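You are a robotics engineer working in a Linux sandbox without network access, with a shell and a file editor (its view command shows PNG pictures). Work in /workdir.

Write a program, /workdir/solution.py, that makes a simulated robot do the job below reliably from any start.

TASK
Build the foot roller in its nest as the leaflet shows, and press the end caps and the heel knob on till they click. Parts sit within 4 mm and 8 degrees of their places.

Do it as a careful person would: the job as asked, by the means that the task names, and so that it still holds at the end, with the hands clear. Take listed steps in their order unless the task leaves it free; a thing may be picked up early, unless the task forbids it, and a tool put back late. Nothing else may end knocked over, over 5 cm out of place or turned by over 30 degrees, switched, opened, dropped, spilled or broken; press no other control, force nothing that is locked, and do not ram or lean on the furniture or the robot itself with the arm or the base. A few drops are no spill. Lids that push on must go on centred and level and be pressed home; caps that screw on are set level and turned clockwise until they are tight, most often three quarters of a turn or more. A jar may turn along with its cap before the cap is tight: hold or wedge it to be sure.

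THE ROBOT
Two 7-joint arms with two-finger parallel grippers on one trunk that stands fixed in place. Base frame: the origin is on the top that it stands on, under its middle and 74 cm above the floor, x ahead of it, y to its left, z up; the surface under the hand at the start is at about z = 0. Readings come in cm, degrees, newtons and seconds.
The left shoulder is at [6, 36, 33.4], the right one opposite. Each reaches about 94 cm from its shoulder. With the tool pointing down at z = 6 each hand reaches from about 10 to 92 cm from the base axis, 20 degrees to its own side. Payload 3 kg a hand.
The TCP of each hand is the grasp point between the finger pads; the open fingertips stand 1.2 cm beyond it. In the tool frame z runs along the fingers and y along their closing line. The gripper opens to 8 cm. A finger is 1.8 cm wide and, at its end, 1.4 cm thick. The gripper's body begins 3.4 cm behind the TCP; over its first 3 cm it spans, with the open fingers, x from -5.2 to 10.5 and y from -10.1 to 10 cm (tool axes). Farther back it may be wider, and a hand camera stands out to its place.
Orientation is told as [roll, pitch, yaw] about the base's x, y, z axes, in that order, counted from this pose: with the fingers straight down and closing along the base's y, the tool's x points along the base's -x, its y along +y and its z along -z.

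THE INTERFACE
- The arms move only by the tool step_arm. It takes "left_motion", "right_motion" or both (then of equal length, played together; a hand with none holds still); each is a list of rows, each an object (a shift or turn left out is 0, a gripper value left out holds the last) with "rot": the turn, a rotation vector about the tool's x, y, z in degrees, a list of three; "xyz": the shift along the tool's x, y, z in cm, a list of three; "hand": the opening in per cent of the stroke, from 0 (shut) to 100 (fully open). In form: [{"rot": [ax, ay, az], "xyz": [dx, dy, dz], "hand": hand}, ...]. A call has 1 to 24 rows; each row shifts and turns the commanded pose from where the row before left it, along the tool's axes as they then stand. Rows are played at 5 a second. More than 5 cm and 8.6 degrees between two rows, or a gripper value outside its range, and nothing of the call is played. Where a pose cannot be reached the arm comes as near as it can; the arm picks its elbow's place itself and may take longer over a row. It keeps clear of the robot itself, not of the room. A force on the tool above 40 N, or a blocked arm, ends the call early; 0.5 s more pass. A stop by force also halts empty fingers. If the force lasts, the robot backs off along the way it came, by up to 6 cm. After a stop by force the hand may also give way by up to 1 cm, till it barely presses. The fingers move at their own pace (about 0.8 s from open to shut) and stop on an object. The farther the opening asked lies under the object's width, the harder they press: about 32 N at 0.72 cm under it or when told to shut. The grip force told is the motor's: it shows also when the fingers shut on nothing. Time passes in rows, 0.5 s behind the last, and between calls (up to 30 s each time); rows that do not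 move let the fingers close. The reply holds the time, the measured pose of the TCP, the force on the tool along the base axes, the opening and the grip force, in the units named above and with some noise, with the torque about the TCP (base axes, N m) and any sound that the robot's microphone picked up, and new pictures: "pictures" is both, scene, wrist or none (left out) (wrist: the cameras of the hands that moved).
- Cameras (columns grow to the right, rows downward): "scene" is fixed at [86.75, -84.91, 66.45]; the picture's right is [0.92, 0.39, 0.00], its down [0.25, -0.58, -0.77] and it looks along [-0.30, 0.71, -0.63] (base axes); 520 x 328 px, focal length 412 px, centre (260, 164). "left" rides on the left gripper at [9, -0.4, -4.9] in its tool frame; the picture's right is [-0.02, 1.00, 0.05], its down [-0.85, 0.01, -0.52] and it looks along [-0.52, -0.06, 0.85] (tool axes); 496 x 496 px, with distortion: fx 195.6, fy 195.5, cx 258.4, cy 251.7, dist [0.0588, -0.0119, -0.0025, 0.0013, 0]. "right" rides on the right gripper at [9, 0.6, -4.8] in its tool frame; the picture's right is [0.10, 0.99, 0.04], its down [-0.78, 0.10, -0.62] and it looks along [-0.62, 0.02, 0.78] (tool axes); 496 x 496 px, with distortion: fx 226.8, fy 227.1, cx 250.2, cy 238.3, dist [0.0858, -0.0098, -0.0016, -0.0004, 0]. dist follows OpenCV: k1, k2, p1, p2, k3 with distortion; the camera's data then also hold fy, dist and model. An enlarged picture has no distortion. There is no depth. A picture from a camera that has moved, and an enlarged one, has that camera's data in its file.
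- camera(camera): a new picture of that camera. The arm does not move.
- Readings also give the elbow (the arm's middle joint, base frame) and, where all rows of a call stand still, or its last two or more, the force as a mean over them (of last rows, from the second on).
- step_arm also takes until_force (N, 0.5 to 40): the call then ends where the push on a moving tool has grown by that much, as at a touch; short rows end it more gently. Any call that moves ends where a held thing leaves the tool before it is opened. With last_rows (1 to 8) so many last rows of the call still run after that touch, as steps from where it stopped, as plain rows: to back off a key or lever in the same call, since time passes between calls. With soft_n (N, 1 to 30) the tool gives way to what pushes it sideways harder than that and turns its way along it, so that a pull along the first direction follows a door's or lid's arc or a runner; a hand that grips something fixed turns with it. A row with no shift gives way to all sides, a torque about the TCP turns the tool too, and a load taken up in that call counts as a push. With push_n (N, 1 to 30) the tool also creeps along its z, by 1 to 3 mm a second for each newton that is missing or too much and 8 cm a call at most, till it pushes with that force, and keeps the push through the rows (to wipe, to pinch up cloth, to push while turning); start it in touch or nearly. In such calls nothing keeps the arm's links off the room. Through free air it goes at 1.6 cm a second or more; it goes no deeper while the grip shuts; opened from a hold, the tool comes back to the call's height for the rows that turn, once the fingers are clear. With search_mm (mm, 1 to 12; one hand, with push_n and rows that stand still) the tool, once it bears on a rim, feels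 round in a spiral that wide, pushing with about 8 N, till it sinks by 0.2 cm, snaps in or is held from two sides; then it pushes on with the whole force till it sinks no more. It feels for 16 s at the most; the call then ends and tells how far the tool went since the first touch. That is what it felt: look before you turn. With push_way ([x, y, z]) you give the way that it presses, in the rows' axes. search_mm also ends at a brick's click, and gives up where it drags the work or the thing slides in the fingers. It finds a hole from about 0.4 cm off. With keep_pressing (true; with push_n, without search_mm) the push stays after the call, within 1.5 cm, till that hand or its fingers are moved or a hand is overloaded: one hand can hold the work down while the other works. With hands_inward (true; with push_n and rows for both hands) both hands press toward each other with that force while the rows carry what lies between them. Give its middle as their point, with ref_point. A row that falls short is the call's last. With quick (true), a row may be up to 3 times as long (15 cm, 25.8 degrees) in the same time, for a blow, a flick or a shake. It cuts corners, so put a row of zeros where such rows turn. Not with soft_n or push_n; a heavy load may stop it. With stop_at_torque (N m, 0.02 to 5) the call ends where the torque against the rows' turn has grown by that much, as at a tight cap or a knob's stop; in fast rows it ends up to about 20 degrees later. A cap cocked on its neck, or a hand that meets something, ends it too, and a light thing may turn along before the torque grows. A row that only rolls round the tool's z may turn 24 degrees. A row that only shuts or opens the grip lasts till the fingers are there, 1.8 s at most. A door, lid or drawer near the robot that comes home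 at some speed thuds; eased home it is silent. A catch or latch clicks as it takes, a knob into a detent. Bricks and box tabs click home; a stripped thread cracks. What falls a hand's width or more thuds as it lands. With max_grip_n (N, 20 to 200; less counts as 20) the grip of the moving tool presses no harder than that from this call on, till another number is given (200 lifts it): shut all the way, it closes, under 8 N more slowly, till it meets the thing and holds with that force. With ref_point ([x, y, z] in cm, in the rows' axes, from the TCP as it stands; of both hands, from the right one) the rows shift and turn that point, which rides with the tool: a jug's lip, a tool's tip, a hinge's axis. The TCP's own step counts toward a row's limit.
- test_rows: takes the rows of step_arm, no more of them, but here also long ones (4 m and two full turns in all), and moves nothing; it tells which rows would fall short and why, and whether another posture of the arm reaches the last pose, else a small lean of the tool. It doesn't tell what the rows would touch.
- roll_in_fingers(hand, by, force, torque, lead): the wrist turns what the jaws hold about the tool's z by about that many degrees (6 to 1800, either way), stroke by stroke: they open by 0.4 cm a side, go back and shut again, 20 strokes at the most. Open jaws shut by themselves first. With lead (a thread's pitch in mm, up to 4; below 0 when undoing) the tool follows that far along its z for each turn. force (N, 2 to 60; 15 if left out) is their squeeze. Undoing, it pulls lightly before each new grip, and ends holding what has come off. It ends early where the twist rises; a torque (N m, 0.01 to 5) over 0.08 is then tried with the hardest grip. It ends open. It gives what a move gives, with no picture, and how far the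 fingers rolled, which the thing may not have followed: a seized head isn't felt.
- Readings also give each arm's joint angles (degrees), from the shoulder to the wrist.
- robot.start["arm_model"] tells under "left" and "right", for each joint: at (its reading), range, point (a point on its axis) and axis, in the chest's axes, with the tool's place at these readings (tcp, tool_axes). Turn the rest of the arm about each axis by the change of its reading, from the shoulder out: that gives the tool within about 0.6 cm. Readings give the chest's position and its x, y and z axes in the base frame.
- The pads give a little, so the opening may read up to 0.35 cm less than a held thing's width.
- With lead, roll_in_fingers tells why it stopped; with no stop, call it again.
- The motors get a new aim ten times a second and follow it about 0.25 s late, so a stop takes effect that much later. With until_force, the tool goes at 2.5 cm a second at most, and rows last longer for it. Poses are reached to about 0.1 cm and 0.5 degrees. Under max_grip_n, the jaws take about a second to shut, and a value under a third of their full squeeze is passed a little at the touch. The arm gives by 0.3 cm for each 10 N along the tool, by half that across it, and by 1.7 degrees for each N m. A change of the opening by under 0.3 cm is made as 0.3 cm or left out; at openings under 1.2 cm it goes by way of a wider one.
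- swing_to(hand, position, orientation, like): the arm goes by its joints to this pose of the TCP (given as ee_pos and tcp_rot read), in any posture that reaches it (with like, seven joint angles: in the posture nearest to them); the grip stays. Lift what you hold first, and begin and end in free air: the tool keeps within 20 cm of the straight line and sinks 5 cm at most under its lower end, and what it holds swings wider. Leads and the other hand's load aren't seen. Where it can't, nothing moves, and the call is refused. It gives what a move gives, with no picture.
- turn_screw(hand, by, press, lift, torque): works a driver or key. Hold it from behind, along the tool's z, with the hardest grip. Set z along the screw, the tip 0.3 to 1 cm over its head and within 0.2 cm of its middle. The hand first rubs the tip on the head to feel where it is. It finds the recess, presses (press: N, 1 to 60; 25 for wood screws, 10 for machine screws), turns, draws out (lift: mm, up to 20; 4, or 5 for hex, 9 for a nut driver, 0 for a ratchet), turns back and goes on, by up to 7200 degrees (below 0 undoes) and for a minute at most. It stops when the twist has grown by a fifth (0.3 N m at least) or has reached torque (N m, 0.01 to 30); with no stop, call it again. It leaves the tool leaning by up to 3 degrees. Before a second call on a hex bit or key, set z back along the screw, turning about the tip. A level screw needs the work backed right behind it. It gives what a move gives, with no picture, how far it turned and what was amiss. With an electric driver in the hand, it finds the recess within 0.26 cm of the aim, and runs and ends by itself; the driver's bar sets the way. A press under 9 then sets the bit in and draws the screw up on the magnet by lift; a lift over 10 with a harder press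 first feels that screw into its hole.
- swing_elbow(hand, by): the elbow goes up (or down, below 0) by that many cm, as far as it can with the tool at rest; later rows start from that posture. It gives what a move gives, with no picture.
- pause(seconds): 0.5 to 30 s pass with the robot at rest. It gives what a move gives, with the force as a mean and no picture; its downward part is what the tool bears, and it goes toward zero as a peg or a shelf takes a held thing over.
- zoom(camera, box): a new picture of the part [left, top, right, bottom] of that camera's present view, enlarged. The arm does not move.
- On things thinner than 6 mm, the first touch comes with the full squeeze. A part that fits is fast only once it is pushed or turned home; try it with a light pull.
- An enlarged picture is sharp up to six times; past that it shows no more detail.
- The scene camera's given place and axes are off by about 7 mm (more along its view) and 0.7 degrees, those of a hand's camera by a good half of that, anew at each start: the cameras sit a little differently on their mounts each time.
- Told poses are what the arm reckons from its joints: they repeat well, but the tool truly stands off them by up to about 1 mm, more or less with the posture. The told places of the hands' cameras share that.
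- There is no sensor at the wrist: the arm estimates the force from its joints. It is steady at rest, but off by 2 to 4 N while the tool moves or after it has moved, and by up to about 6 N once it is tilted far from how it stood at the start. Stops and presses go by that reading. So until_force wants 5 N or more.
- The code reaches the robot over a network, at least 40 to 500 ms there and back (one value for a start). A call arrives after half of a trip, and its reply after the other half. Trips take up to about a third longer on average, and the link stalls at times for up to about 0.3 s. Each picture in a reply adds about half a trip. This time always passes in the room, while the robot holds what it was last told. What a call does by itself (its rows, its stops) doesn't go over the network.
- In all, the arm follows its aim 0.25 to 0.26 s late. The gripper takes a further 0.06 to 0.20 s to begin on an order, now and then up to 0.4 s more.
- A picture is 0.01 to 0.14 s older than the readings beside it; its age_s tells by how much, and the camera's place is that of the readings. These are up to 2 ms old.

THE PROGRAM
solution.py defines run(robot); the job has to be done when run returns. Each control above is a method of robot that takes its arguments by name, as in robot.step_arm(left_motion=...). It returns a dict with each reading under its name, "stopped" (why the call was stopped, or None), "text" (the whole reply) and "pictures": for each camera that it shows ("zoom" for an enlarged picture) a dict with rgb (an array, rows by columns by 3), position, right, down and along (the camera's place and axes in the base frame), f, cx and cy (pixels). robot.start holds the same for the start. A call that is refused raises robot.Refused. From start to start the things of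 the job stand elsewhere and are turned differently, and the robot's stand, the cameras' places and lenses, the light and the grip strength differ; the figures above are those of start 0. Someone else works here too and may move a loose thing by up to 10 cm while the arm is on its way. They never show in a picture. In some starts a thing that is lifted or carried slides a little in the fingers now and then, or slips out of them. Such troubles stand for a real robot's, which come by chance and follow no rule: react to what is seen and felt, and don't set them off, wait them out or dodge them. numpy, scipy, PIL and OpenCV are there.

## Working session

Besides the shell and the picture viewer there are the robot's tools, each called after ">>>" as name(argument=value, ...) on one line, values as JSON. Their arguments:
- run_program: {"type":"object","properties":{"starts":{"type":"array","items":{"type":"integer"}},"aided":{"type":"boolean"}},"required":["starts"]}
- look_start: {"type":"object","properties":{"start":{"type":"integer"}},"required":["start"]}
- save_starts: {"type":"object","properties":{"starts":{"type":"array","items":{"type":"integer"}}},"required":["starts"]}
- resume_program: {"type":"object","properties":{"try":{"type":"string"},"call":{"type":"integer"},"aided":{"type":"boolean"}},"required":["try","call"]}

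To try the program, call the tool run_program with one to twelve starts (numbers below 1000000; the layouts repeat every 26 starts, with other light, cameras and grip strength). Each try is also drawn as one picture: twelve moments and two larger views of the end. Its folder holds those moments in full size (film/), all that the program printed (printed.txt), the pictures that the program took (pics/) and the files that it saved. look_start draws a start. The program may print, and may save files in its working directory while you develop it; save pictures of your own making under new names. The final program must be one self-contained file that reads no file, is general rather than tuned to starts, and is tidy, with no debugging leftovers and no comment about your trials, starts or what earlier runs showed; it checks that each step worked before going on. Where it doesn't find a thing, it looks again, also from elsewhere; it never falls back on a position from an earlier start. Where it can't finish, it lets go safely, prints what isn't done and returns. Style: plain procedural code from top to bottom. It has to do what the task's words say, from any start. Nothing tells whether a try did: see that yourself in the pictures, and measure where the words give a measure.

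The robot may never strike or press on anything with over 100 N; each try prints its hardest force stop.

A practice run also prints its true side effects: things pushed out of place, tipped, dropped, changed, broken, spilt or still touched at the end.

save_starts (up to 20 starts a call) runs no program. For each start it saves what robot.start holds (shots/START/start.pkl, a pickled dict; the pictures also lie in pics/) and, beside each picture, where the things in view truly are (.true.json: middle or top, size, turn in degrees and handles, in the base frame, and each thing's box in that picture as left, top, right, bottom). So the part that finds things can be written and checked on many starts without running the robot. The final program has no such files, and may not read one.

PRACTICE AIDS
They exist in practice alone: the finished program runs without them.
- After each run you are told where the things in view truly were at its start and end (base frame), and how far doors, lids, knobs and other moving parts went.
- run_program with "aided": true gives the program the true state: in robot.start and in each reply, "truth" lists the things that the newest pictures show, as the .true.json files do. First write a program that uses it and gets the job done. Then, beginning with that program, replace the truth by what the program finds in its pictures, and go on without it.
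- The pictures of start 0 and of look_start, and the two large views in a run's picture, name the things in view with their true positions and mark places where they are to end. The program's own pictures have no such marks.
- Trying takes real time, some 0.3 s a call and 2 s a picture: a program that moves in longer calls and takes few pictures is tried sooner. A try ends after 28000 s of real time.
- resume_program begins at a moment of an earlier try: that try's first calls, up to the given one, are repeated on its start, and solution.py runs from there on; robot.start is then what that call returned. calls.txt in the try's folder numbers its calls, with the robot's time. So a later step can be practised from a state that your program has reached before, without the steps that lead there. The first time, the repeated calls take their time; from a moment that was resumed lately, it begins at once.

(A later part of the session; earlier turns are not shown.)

```bash
cd /workdir && wc -l src/*.py && cat src/1_core.py src/2_see.py
```

```text
  434 src/1_core.py
  159 src/2_see.py
  152 src/3_frame.py
  274 src/4_parts.py
  353 src/5_handle.py
  297 src/6_job.py
   39 src/dbg.py
   20 src/e10.py
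   36 src/e7.py
   12 src/e8.py
    8 src/e9.py
 1784 total
"""Builds the foot roller: three rows of rollers with their axles, the end caps, the heel knob.

Lengths are in cm and angles in degrees. Work coordinates have their origin on the board under
the middle of the frame's middle row, x away from the knob's socket and y toward the side from
which the axles go in. They are scaled with the kit, so that the rows lie 6 apart.
"""
from itertools import chain, islice, product

import cv2
import numpy as np
from scipy.ndimage import gaussian_filter, gaussian_filter1d
from scipy.spatial.transform import Rotation

X, Y, Z = np.eye(3)
HANDS = ("left", "right")
OTHER = {"left": "right", "right": "left"}
SIDE = {"left": 1, "right": -1}

# The kit, in work coordinates.
ROWS = (6.0, 0.0, -6.0)
WALL_IN, WALL_OUT, WALL_TOP, WALL_LOW = 5.958, 7.131, 4.068, 2.314
HOLE_Z, ROLLER_Z, TABLE_Z = 2.95, 2.75, -0.5
ROLLER_LENGTH, AXLE_TIP = 2.895, 16.8
SOCKET = np.array([-11.817, 0.0, 2.325])
HOLDER = np.array([-14.0, 35.3, 1.3])
FRAME_BOXES = np.array(
    [((-14.21, -6, 0), (9.07, 6, 1.017)), ((-13.2, -1.4, 0), (-10.4, 1.4, SOCKET[2]))]
    + [((x0, y, 0), (9.08, y + WALL_OUT - WALL_IN, top)) for y in (-WALL_OUT, WALL_IN)
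       for x0, top in ((-14.27, WALL_LOW), (-8.95, 3.3), (-8.33, WALL_TOP))]
    + [((x + dx, -6, 0), (x + dx + 0.12, 6, 1.923)) for x in ROWS for dx in (-1.71, 1.59)])
BOARD_BOXES = np.array(
    [((-19.8, -35.8, -1), (11, 38.8, 0)), ((-15.5, -8.3, 0), (10.2, 8.3, 0.7)),
     ((-15.2, 34.1, 0), (-12.8, 36.5, 1.3))]
    + [((x - 1.4, 33.8, 0), (x + 1.4, 36.8, 0.3)) for x in (6.3, 0.4, -5.5)]
    + [((x - 1.1, y - 0.5, 0), (x + 1.1, y + 0.5, 1.6))
       for x in (-9.3, -13.2, -17.1) for y in (15.5, 24.2)])
LEAFLET_WIDTH, LEAFLET_SLANT, LEAFLET_LEAN = 41.0, 30.0, 31.0

# Each part is turned about its axis: convex pieces, given as (place along the axis, radius).
# A part's centre is where it is gripped. The axis points to the tip, the bore or the peg.
BALL = [(-1.75 * np.cos(t), 1.75 * np.sin(t)) for t in np.linspace(0.1, 3.04, 16)]
SHAPES = {
    "brown": [[(-1.447, 1.7), (1.447, 1.7)]],
    "teal": [[(-1.447, 1.66), (1.447, 1.66)]],
    "axle": [[(-1.03, 0.6), (-0.9, 0.88), (-0.6, 1.05), (1.02, 1.05)],
             [(1.02, 0.36), (AXLE_TIP - 0.7, 0.36), (AXLE_TIP, 0.12)]],
    "cap": [[(-1.05, 0.6), (-0.92, 0.88), (-0.62, 1.05), (1.05, 1.05)]],
    "knob": [BALL, [(1.6, 0.7), (2.0, 1.05), (2.45, 1.15)], [(2.45, 0.55), (3.4, 0.55), (3.55, 0.42)]],
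}

COLOURS = ("brown", "teal")
PATTERN = (("brown", "teal", "teal", "brown"), ("teal", "brown", "brown", "teal"), ("brown", "teal", "teal", "brown"))
GRIP_DEPTH = {"brown": 0.45, "teal": 0.45, "axle": 0.35, "cap": 0.6, "knob": 0.15}
STORES = {"brown": (-4, -25), "teal": (-4, -25), "axle": (-8, 21), "cap": (-4, 39), "knob": (-4, 39)}
STAGES = ((2, 15), (2, 22), (-2, 28), (2, -14), (-9, -14), (-4, -26))
LEANS = [(-25, 0), (0, 25), (15, 0), (0, -25), (0, 0), (-20, 30), (-20, -30), (25, 25), (25, -25)]
NUDGES = ((0, 0, 0), (0, 0, 0.25), (0, 0, -0.25), (0, 0, 0), (0.25, 0, 0), (-0.25, 0, 0), (0, 0, 0.6))
COUNT = {"brown": 6, "teal": 6, "axle": 3, "cap": 3, "knob": 1}
HOVER = 5.0   # the height from which a hand comes down
SLACK = 0.25  # how much closer to things than planned a load may be brought, once it is held
GIVE_UP = 4   # after so many failed grips, a thing is no longer counted as a part
SURE = 0.4    # the least score at which a part counts as seen

NOW = {}      # the latest readings
ARM = {}      # each arm's joints
ORDERED = {}  # the pose that each hand was last told to take
EYE = {}      # each hand camera's mount and its correction
WORK = {}     # where the frame and the leaflet stand
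HELD = {}     # what each hand holds, in tool coordinates
PARTS = []    # the parts seen so far, in base coordinates
MISSED = []   # the grips that have failed: the part's place and the tool's axes


# ---------------------------------------------------------------- geometry

def norm(v):
    return np.linalg.norm(v, axis=-1)


def unit(v):
    return v / (norm(v)[..., None] + 1e-12)


def turn(axis, degrees=1.0):
    return Rotation.from_rotvec(np.radians(degrees) * np.asarray(axis)).as_matrix()


def angle(a, b):
    return np.degrees(np.arccos(np.clip(unit(a) @ unit(b), -1, 1)))


def basis(axis, up):
    """Axes with x along axis and z as near to up as can be."""
    across = unit(np.cross(up + [1e-6, 2e-6, 0], axis))
    return np.c_[axis, across, np.cross(axis, across)]


def circle_round(axis):
    turns = np.linspace(0, 2 * np.pi, 40, endpoint=False)
    return np.c_[np.cos(turns), np.sin(turns)] @ basis(axis, Z).T[1:]


def to_base(point):
    return WORK["origin"] + WORK["scale"] * np.asarray(point, float) @ WORK["axes"].T


def to_work(point):
    return (point - WORK["origin"]) @ WORK["axes"] / WORK["scale"]


def heading_of(way):
    x, y, _ = way @ WORK["axes"]
    return np.degrees(np.arctan2(y, x))


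def tool_axes(heading, lean=0.0, roll=0.0):
    """Fingers down with the camera toward heading; a lean over 0 lowers the camera."""
    return WORK["axes"] @ turn(Z, heading) @ turn(X, roll) @ turn(Y, lean) @ np.diag([1.0, -1, -1])


def note(reply):
    heard = str(reply.get("heard", ""))
    NOW.update(reply, clicks=NOW.get("clicks", 0) + ("snap" in heard or "click" in heard))
    if reply.get("stopped") or heard: log("   !!", str(reply.get("stopped")).replace("the force on the tool changed by as much as was asked; the commanded pose now lies on the row's line, as far along as the tool got", "touch"), heard) #D
    return reply


def pose(hand):
    tilt = Rotation.from_euler("xyz", NOW[hand + "_tcp_rot"], degrees=True).as_matrix()
    return np.array(NOW[hand + "_ee_pos"], float), tilt @ np.diag([-1.0, 1, -1])


def joints(hand):
    return np.array(NOW[hand + "_joint angles"], float)


def opening(hand):
    return NOW[hand + "_grip_width"]


def force(hand):
    return np.array(NOW[hand + "_wrist_force"], float)


def carried(part, place, axes):
    """A part given in tool coordinates, in base coordinates."""
    return dict(part, centre=place + axes @ part["centre"], axis=axes @ part["axis"])


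def in_tool(part, place, axes):
    return dict(part, centre=(part["centre"] - place) @ axes, axis=part["axis"] @ axes)


def pieces(kind):
    return [WORK["scale"] * np.array(piece) for piece in SHAPES[kind]]


def width_of(kind):
    return 2 * pieces(kind)[0][:, 1].max()


# ---------------------------------------------------------------- the arms

def load_arms(start):
    for hand in HANDS:
        arm = {key: np.array(value, float) for key, value in start["arm_model"][hand].items()}
        arm["point"] += start["chest position"]
        arm["tcp"] += start["chest position"]
        arm["axis"] = unit(arm["axis"])
        arm["tool_axes"] = Rotation.from_matrix(arm["tool_axes"].T).as_matrix()
        ARM[hand], ORDERED[hand] = arm, pose(hand)


def forward(hand, q):
    """The tool's place and axes, and each joint's point and axis, at joint angles q."""
    arm = ARM[hand]
    turns = Rotation.from_rotvec(np.radians(q - arm["at"])[:, None] * arm["axis"]).as_matrix()
    total, shift, points, ways = np.eye(3), np.zeros(3), [], []
    for point, way, step in zip(arm["point"], arm["axis"], turns):
        points.append(total @ point + shift)
        ways.append(total @ way)
        total = total @ step
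        shift = points[-1] - total @ point
    return total @ arm["tcp"] + shift, total @ arm["tool_axes"], np.array(points), np.array(ways)


def solve(hand, place, axes, q):
    """Joint angles near q for a pose, well inside their ranges and with the elbow up, or None."""
    low = ARM[hand]["range"][:, 0] + [10, 8, 10, 32, 10, 6, 5]
    high = ARM[hand]["range"][:, 1] - [10, 8, 10, 8, 10, 6, 5]
    upright = np.array([0, 0, 1e-5, 0, 1e-6, 0, 0])
    q = np.array(q, float)
    for _ in range(60):
        at, stand, points, ways = forward(hand, q)
        error = np.r_[place - at, 20 * Rotation.from_matrix(axes @ stand.T).as_rotvec()]
        jacobian = np.radians(np.c_[np.cross(ways, at - points), 20 * ways])
        over = np.clip(q, low, high) - q
        limit = 0.01 * (over != 0)
        damping = np.diag(limit + upright + 2e-5 + 1e-4 * min(error @ error, 30))
        step = np.linalg.solve(jacobian @ jacobian.T + damping,
                               jacobian @ error + limit * over - upright * q)
        q += step * 20 / max(20, abs(step).max())
        if abs(step).max() < 0.1:
            break
    return q if norm(error) + 0.05 * abs(over).max() < 0.15 else None


def postures(hand, place, axes):
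    """The postures that reach a pose, the most upright one first."""
    out = place - 21 * axes[:, 2] - ARM[hand]["point"][0]
    if norm(out) > 81:
        return []
    azimuth = np.degrees(np.arctan2(out[1], out[0]))
    yaw = np.degrees(np.arctan2(-axes[0, 1], axes[1, 1]))
    wrist = (SIDE[hand] * (yaw - azimuth) + 225) % 360 - 225
    found = [solve(hand, place, axes, [-SIDE[hand] * azimuth, 30, 0, 110, 0, 40, last])
             for last in (wrist, wrist - 360, wrist + 360) if -245 < last < 155]
    return sorted((q for q in found if q is not None and abs(q[2]) < 30 and abs(q[4]) < 85), key=lambda q: abs(q[2]))


# ---------------------------------------------------------------- keeping clear

def part_balls(part):
    """Balls (x, y, z, radius) that stand for a part."""
    balls = []
    for piece in pieces(part["kind"]):
        first, last = piece[0, 0], piece[-1, 0]
        along = np.linspace(first, last, 12) if last - first > 5 else [(first + last) / 2]
        balls += [(*(part["centre"] + t * part["axis"]), 1.05 * piece[:, 1].max()) for t in along]
    return np.array(balls)


def hand_balls(hand, place, axes, width, load=None):
    """Balls for a gripper and its load."""
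    half = width / 2
    balls = [(x, side * (half + y), z, 0.25) for x in (-0.65, 0.65) for side in (-1, 1)
             for y, z in ((0.25, 0.95), (1.15, 0.9), (1.2, -0.4))]
    balls += [(0, side * (half + 1.4), -2.2, 1.1) for side in (-1, 1)]
    balls += [(0, y, z, radius) for y in np.linspace(-8.2, 8.2, 9) for z, radius in ((-5.5, 2.6), (-8.5, 3))]
    balls += [(x, y, -3.9, 0.7) for x in (-1.5, 1.5) for y in (-9.8, 9.8)]
    balls += [(-4.5, y, z, 1.1) for y in (-1, 1) for z in (-4.6, -7.2)]
    balls += [(0, 0, -13.5, 5), (0, 0, -18, 5.2), (0, 0, -24, 5.2), (6, 0, -8.5, 1.8)]
    balls += [(*(EYE[hand]["place"] - 1.6 * EYE[hand]["axes"][:, 2]), 2.8)]
    balls = np.vstack([balls] + ([part_balls(load)] if load else []))
    return np.c_[place + balls[:, :3] @ axes.T, balls[:, 3]]


def arm_balls(hand, q):
    """Balls for the elbow, the forearm and the wrist."""
    _, _, points, ways = forward(hand, q)
    elbow, wrist, left = points[3], points[5], ways[5]
    back = ways[4] * np.sign(ways[4] @ (elbow - wrist))
    return np.array([(*elbow, 10), (*wrist, 5.8), (*(wrist + 8 * left), 5.6),
                     (*(wrist + 10 * back + 7 * left), 5), (*(wrist + 20 * back + left), 6.5),
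                     (*(wrist + 29 * back), 7), (*(wrist + points[6]) / 2, 5.2)])


def body_balls(hand, q):
    place, axes = forward(hand, q)[:2]
    return np.r_[hand_balls(hand, place, axes, opening(hand), HELD.get(hand)), arm_balls(hand, q)]


def box_gap(excess):
    return norm(np.maximum(excess, 0)) + np.minimum(excess.max(-1), 0)


def ball_gap(balls, others):
    return (norm(balls[:, None, :3] - others[:, :3]) - balls[:, None, 3] - others[:, 3]).min()


def leaflet_gap(points):
    front, along, up = np.moveaxis((points - WORK["leaflet"][0]) @ WORK["leaflet"][1], -1, 0)
    cos, sin = np.cos(np.radians(LEAFLET_LEAN)), np.sin(np.radians(LEAFLET_LEAN))
    return np.max([front * cos + up * sin, abs(along) - LEAFLET_WIDTH / 2 - 1,
                   up - LEAFLET_SLANT * cos, -front - 20], 0) - 0.4 - 0.04 * up.clip(0, 26)


def clearance(balls):
    """The least gap between balls and the table, the kit, the leaflet and the robot's feet."""
    points, scale = balls[:, :3], WORK["scale"]
    local = to_work(points)
    boxes = np.r_[FRAME_BOXES, BOARD_BOXES]
    excess = np.maximum(boxes[:, 0] - local[:, None], local[:, None] - boxes[:, 1])
    gaps = [scale * (local[:, 2] - TABLE_Z), scale * box_gap(excess).min(1), leaflet_gap(points)]
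    for part in PARTS:
        along = (points - part["centre"]) @ part["axis"]
        out = norm(points - part["centre"] - along[:, None] * part["axis"])
        for piece in pieces(part["kind"]):
            beyond = np.maximum(piece[0, 0] - along, along - piece[-1, 0])
            gaps.append(box_gap(np.c_[beyond, out - piece[:, 1].max()]))
    feet = [(0, 0, z, 7 if z < 10 else 3.5) for z in range(0, 70, 3)]
    feet += [(*ARM[hand]["point"][0, :2], z, radius) for hand in HANDS
             for z, radius in ((0, 10), (7, 8), (14, 7), (21, 7.5), (33, 11))]
    return min((np.min(gaps, 0) - balls[:, 3]).min(), ball_gap(balls, np.array(feet)))


def reach(hand, poses, width, margin=0.0, beside=None):
    """Joint angles at the first pose, from which the arm passes through all poses, or None."""
    def free(balls, gap):
        return clearance(np.vstack(balls)) > gap and (beside is None or ball_gap(np.vstack(balls), beside) > 2)

    if not free([hand_balls(hand, place, axes, width) for place, axes in poses], margin):
        return None
    for first in postures(hand, *poses[0]):
        path = [first]
        for place, axes in poses[1:]:
            q = solve(hand, place, axes, path[-1])
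            if q is None or abs(q - path[-1]).max() > 60:
                break
            path.append(q)
        if len(path) == len(poses) and free([arm_balls(hand, q) for q in path], max(margin, 1)):
            return first
    return None


# ---------------------------------------------------------------- moving

def twist(stand, axes):
    return Rotation.from_matrix(stand.T @ axes).as_rotvec(degrees=True)


def rows_along(hand, poses):
    return [{"xyz": ((place - start) @ stand).tolist(), "rot": twist(stand, axes).tolist()}
            for (start, stand), (place, axes) in zip([ORDERED[hand]] + poses, poses)]


def between(first, last, share):
    return first[0] + share * (last[0] - first[0]), first[1] @ turn(twist(first[1], last[1]), share)


def line_to(hand, place, axes, count):
    return [between(ORDERED[hand], (place, axes), (i + 1) / count) for i in range(count)]


def play(robot, ways, **options):
    """Moves one hand or both through their poses, one pose a row; tells whether nothing stopped them."""
    rows = {hand + "_motion": rows_along(hand, way) for hand, way in ways.items()}
    stopped = note(robot.step_arm(**rows, **options))["stopped"]
    if stopped and "force" not in stopped:
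        note(robot.pause(seconds=1))
    ORDERED.update({hand: pose(hand) if stopped else way[-1] for hand, way in ways.items()})
    return not stopped


def glide(robot, hand, place, axes=None, step=2.0, **options):
    """A short straight move, by step each row; tells whether the tool got there."""
    start, stand = ORDERED[hand]
    axes = stand if axes is None else axes
    count = int(min(max(norm(place - start) / step, norm(twist(stand, axes)) / 6), 23)) + 1
    free = play(robot, {hand: line_to(hand, place, axes, count)}, **options)
    short = norm(pose(hand)[0] - place) > 0.4
    if free and norm(pose(hand)[0] - place) > 0.25: log("   glide off", hand, (pose(hand)[0] - place) @ WORK["axes"], force(hand) @ WORK["axes"]) #D
    if short and norm(force(hand)) < 5:
        ORDERED[hand] = pose(hand)
    return free and not short


def set_jaws(robot, hand, width):
    note(robot.step_arm(**{hand + "_motion": [{"hand": float(np.clip(width / 0.08, 0, 100))}]}))


def route(hand, goal):
    """Poses, each with its posture, that lead to the goal posture clear of everything; or None.

    Only close to its two ends may the way pass as near to things as those ends lie.
    """
    start, other = joints(hand), body_balls(OTHER[hand], joints(OTHER[hand]))
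    ends = np.array([forward(hand, q)[0] for q in (start, goal)])

    def gap(balls):
        return min(clearance(balls), ball_gap(balls, other) - 1)

    def hand_gap(place, axes):
        return gap(hand_balls(hand, place, axes, opening(hand), HELD.get(hand)))

    hand_gaps = np.array([hand_gap(*forward(hand, q)[:2]) for q in (start, goal)]) - 0.2
    arm_gaps = np.array([gap(arm_balls(hand, q)) for q in (start, goal)]) - 0.3
    ahead, aside = WORK["axes"][:, 0], SIDE[hand] * WORK["axes"][:, 1]
    detours = sorted((up * Z + out * ahead + back * aside
                      for up, out, back in product((0, 3, 7, 14, 24), (0, 9, 20), (0, 15, -10))), key=norm)
    shares = np.linspace(0, 1, 4 + int(max(abs(goal - start).max() / 8, norm(ends[1] - ends[0]) / 2)))
    arch = [(share, np.sin(np.pi * share)) for share in shares]
    gate = [(0, 0), (0, 0.3), (0, 0.6)] + [(share, 1) for share in shares] + [(1, 0.6), (1, 0.3), (1, 0)]
    for margin, detour, stops in product((2.0, 1.0), detours, (arch, gate)):
        path = []
        for share, out in stops:
            q = start + share * (goal - start)
            place, axes = ends[0] + share * (ends[1] - ends[0]) + out * detour, forward(hand, q)[1]
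            away = margin * norm(place - ends)
            if hand_gap(place, axes) < min(margin, *(hand_gaps + 0.15 * away)):
                break
            q = solve(hand, place, axes, q)
            if q is None or gap(arm_balls(hand, q)) < min(margin, *(arm_gaps + 0.02 * away)):
                break
            path.append((place, axes, q))
        else:
            return path
    return None


def travel(robot, hand, goal, alone=True):
    """Leads the tool to where a posture has it, by default with the other arm out of the way.

    It starts and stops softly. The elbow sags on a long way, so it is raised after each stretch.
    """
    path = route(hand, goal) if not alone or park(robot, OTHER[hand]) else None
    if path is None:
        log("   no route", hand) #D
        return False
    step = 1.8 if hand in HELD else 2.8
    rows = np.cumsum([0] + [max(norm(b[0] - a[0]) / step, norm(twist(a[1], b[1])) / 5, 1e-6)
                            for a, b in zip(path, path[1:])])
    even = np.linspace(0, 1, int(rows[-1]) + 3)[1:]
    stops = np.interp(even - 0.09 * np.sin(2 * np.pi * even), rows / rows[-1], range(len(path))) * (1 - 1e-9)
    for stretch in np.array_split(stops, len(stops) // 24 + 1):
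        poses = [between(path[int(stop)], path[int(stop) + 1], stop % 1) for stop in stretch]
        ORDERED[hand] = pose(hand)
        tried = robot.test_rows(**{hand + "_motion": rows_along(hand, poses)})
        if hand + " hand would fall short" in tried: log("   would fall short", hand, joints(hand), goal.round(), tried[hand + " hand would fall short"]) #D
        if hand + " hand would fall short" in tried or not play(robot, {hand: poses}):
            return False
        if abs(joints(hand)[2]) > abs(path[round(stretch[-1])][2][2]) + 22:
            note(robot.swing_elbow(hand=hand, by=20))
    ORDERED[hand] = pose(hand)
    if abs(joints(hand) - goal).max() > 35 or norm(pose(hand)[0] - path[-1][0]) > 0.3 or clearance(arm_balls(hand, joints(hand))) < 2: log("   posture", hand, goal.round(), joints(hand).round(), pose(hand)[0] - poses[-1][0], clearance(arm_balls(hand, joints(hand)))) #D
    return norm(pose(hand)[0] - path[-1][0]) < 1


def park(robot, hand):
    out = to_base([10, 45 * SIDE[hand], 0]) - ARM[hand]["point"][0]
    q = np.array([-SIDE[hand] * np.degrees(np.arctan2(out[1], out[0])) - 50, -28, 0, 150, 0, 58, -45])
    return norm(forward(hand, q)[0] - pose(hand)[0]) < 3 or travel(robot, hand, q, alone=False)


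# ---------------------------------------------------------------- pictures

def as_view(picture, camera):
    """A picture with its camera's axes, and the hands as they stood, since they hide things."""
    axes = Rotation.from_matrix(np.c_[picture["right"], picture["down"], picture["along"]]).as_matrix()
    view = dict(picture, camera=camera, told=(np.array(picture["position"], float), axes),
                hands={hand: (*pose(hand), opening(hand)) for hand in HANDS})
    return corrected(view, EYE[camera]["error"] if camera in EYE else np.zeros(6))


def corrected(view, error):
    place, axes = view["told"]
    return dict(view, place=place + axes @ error[:3], axes=axes @ turn(error[3:]))


def load_eyes(start):
    for hand in HANDS:
        view, (place, axes) = as_view(start["pictures"][hand], hand), pose(hand)
        EYE[hand] = dict(view, place=(view["place"] - place) @ axes, axes=axes.T @ view["axes"],
                         error=np.zeros(6))


def project(view, points):
    x, y, z = np.moveaxis((points - view["place"]) @ view["axes"], -1, 0)
    z = np.maximum(z, 0.4 * np.hypot(x, y) + 1e-6)
    x, y = x / z, y / z
    if view.get("dist") is not None:
        k1, k2, p1, p2, k3 = view["dist"]
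        r = x * x + y * y
        gain = 1 + r * (k1 + r * (k2 + r * k3))
        x, y = (x * gain + 2 * p1 * x * y + p2 * (r + 2 * x * x),
                y * gain + 2 * p2 * x * y + p1 * (r + 2 * y * y))
    return np.stack([view["f"] * x + view["cx"], view.get("fy", view["f"]) * y + view["cy"]], -1)


def sample(image, pixels):
    grid = pixels.reshape(len(pixels), -1, 2).astype(np.float32)
    values = cv2.remap(image, grid, None, cv2.INTER_LINEAR, borderMode=cv2.BORDER_REPLICATE)
    return values.reshape(pixels.shape[:-1] + image.shape[2:]).astype(float)


def unhidden(points, eye, boxes):
    """Which points the eye sees past all boxes."""
    ray = eye - points + 1e-9
    clear = np.ones(points.shape[:-1], bool)
    for low, high in boxes:
        a, b = (low + 0.02 - points) / ray, (high - 0.02 - points) / ray
        enter, leave = np.minimum(a, b).max(-1), np.maximum(a, b).min(-1)
        clear &= (enter > leave) | (leave < 0) | (enter > 1)
    return clear


def past_hands(points, eye, hands, camera):
    clear = np.ones(points.shape[:-1], bool)
    for hand, (place, axes, width) in hands.items():
        boxes = [((-2.1, -10.3, -11), (2.1, 10.3, -3.2))]
        for inner, outer, tip in ((-0.05, 1.55, 1.2), (0.6, 2.8, -0.6)):
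            boxes += [((-0.97, width / 2 + inner, -4), (0.97, width / 2 + outer, tip)),
                      ((-0.97, -width / 2 - outer, -4), (0.97, -width / 2 - inner, tip))]
        if hand != camera:
            boxes += [((-5.3, -2.2, -10), (11.6, 2.2, -3.8)), ((-5, -5, -30), (5, 5, -10))]
        clear &= unhidden((points - place) @ axes, (eye - place) @ axes, np.array(boxes))
    return clear


def in_picture(view, pixels):
    return ((pixels > 2) & (pixels < np.array(view["rgb"].shape[1::-1]) - 3)).all(-1)


def in_sight(view, points):
    return in_picture(view, project(view, points)) & past_hands(points, view["place"], view["hands"], view["camera"])


def snap(robot, hand, balls=None):
    """A picture from a hand's camera: all that it sees, or enlarged round balls (x, y, z, radius)."""
    eye, (place, axes) = EYE[hand], pose(hand)
    size = len(eye["rgb"])
    middle, half = np.full(2, size / 2), size / 2
    if balls is not None:
        points = (balls[:, :3] - place) @ axes - eye["axes"] @ eye["error"][:3]
        rims = project(eye, np.vstack([point + radius * circle_round(unit(point - eye["place"]))
                                       for point, radius in zip(points, balls[:, 3])])).clip(0, size)
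        half = np.clip(0.5 * np.ptp(rims, axis=0).max(), size / 11, size / 2)
        middle = np.clip((rims.min(0) + rims.max(0)) / 2, half, size - half)
    box = [int(round(v)) for v in (*(middle - half), *(middle + half))]
    return as_view(robot.zoom(camera=hand, box=box)["pictures"]["zoom"], hand)


def lookout(hand, target, headings, leans, distances):
    """A posture from which the hand's camera has the target ahead of its fingers, or None."""
    for distance, heading, lean in product(distances, headings, leans):
        axes = tool_axes(heading, *lean)
        eye = target - distance * axes @ [-0.45, 0, 0.89]
        q = reach(hand, [(eye - axes @ EYE[hand]["place"], axes)], 8, margin=2)
        if q is not None:
            return q
    return None


def plan_view(view, origin, axes, xs, ys):
    """The picture laid on a plane, as logarithms of its colours, and where it shows the plane."""
    points = origin + xs[:, None, None] * axes[:, 0] + ys[:, None] * axes[:, 1]
    return np.log(sample(view["rgb"], project(view, points)) + 6), in_sight(view, points)


# ---------------------------------------------------------------- finding the frame and the leaflet

def best_fit(views, origin, yaws, cell, spread, rate):
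    """Tries places within spread of origin, and yaws; rate judges them by the tints of rectangles."""
    count, margin = int(spread / cell), int(45 / cell)
    grid = cell * np.arange(-count - margin, count + margin + 1)
    tints = 0
    for view in views:
        colour, seen = plan_view(view, origin, np.eye(3), grid, grid)
        red, green, blue = np.moveaxis(colour, -1, 0)
        tints += np.dstack([(green - red).clip(-0.05, 0.25), (red - blue).clip(0.2, 1), seen]) * seen[..., None]
    found = []
    for yaw in yaws:
        spin = cv2.getRotationMatrix2D((count + margin,) * 2, -float(yaw), 1)
        sums = cv2.integral(cv2.warpAffine(tints, spin, tints.shape[:2]))

        def corner(x, y):
            i, j = margin + int(x / cell), margin + int(y / cell)
            return sums[i:i + 2 * count, j:j + 2 * count]

        def mean(tint, *rectangles):
            total = sum(corner(x0, y0) + corner(x1, y1) - corner(x0, y1) - corner(x1, y0)
                        for x0, x1, y0, y1 in rectangles)
            return total[..., ("green", "warm").index(tint)] / (total[..., 2] + 20)

        score = rate(mean)
        i, j = np.unravel_index(score.argmax(), score.shape)
        shift = cell * np.array([i - count - 0.5, j - count - 0.5, 0])
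        found.append((score[i, j], origin + turn(Z, yaw) @ shift, turn(Z, yaw)))
    return max(found, key=lambda fit: fit[0])


def find_board(views):
    """The board on the green table, with the warm wood of the frame in its middle."""
    def rate(mean):
        outside = mean("green", (-23, -20, -37, 39), (11, 14, -37, 39), (-20, 11, -40, -37), (-20, 11, 39, 42))
        inside = mean("green", (-20, -17, -37, 39), (8, 11, -37, 39), (-17, 8, -37, -34), (-17, 8, 36, 39))
        bare = np.maximum(mean("warm", (-14, 9, -16, -10)), mean("warm", (-7, 9, 10, 30)))
        return np.maximum(outside - inside, 0) * (mean("warm", (-14, 9, -7, 7)) - bare)

    _, origin, axes = best_fit(views, np.array([55.0, -5, 0.5]), range(-90, 90, 2), 1.0, 30, rate)
    WORK.update(origin=origin, axes=axes, scale=1.0)


def find_leaflet(views):
    """The leaflet's foot: a pale strip on the green table behind the board."""
    def rate(mean):
        around = mean("green", (0, 2.5, -20, 20), (-2.5, 0, -25, -21), (-2.5, 0, 21, 25))
        return around - mean("green", (-2.5, 0, -20.5, 20.5))

    yaws = np.arange(-24, 25) - heading_of(X)
    WORK["leaflet"] = best_fit(views, to_base([-35, 4, TABLE_Z]), yaws, 0.5, 13, rate)[1:]
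```

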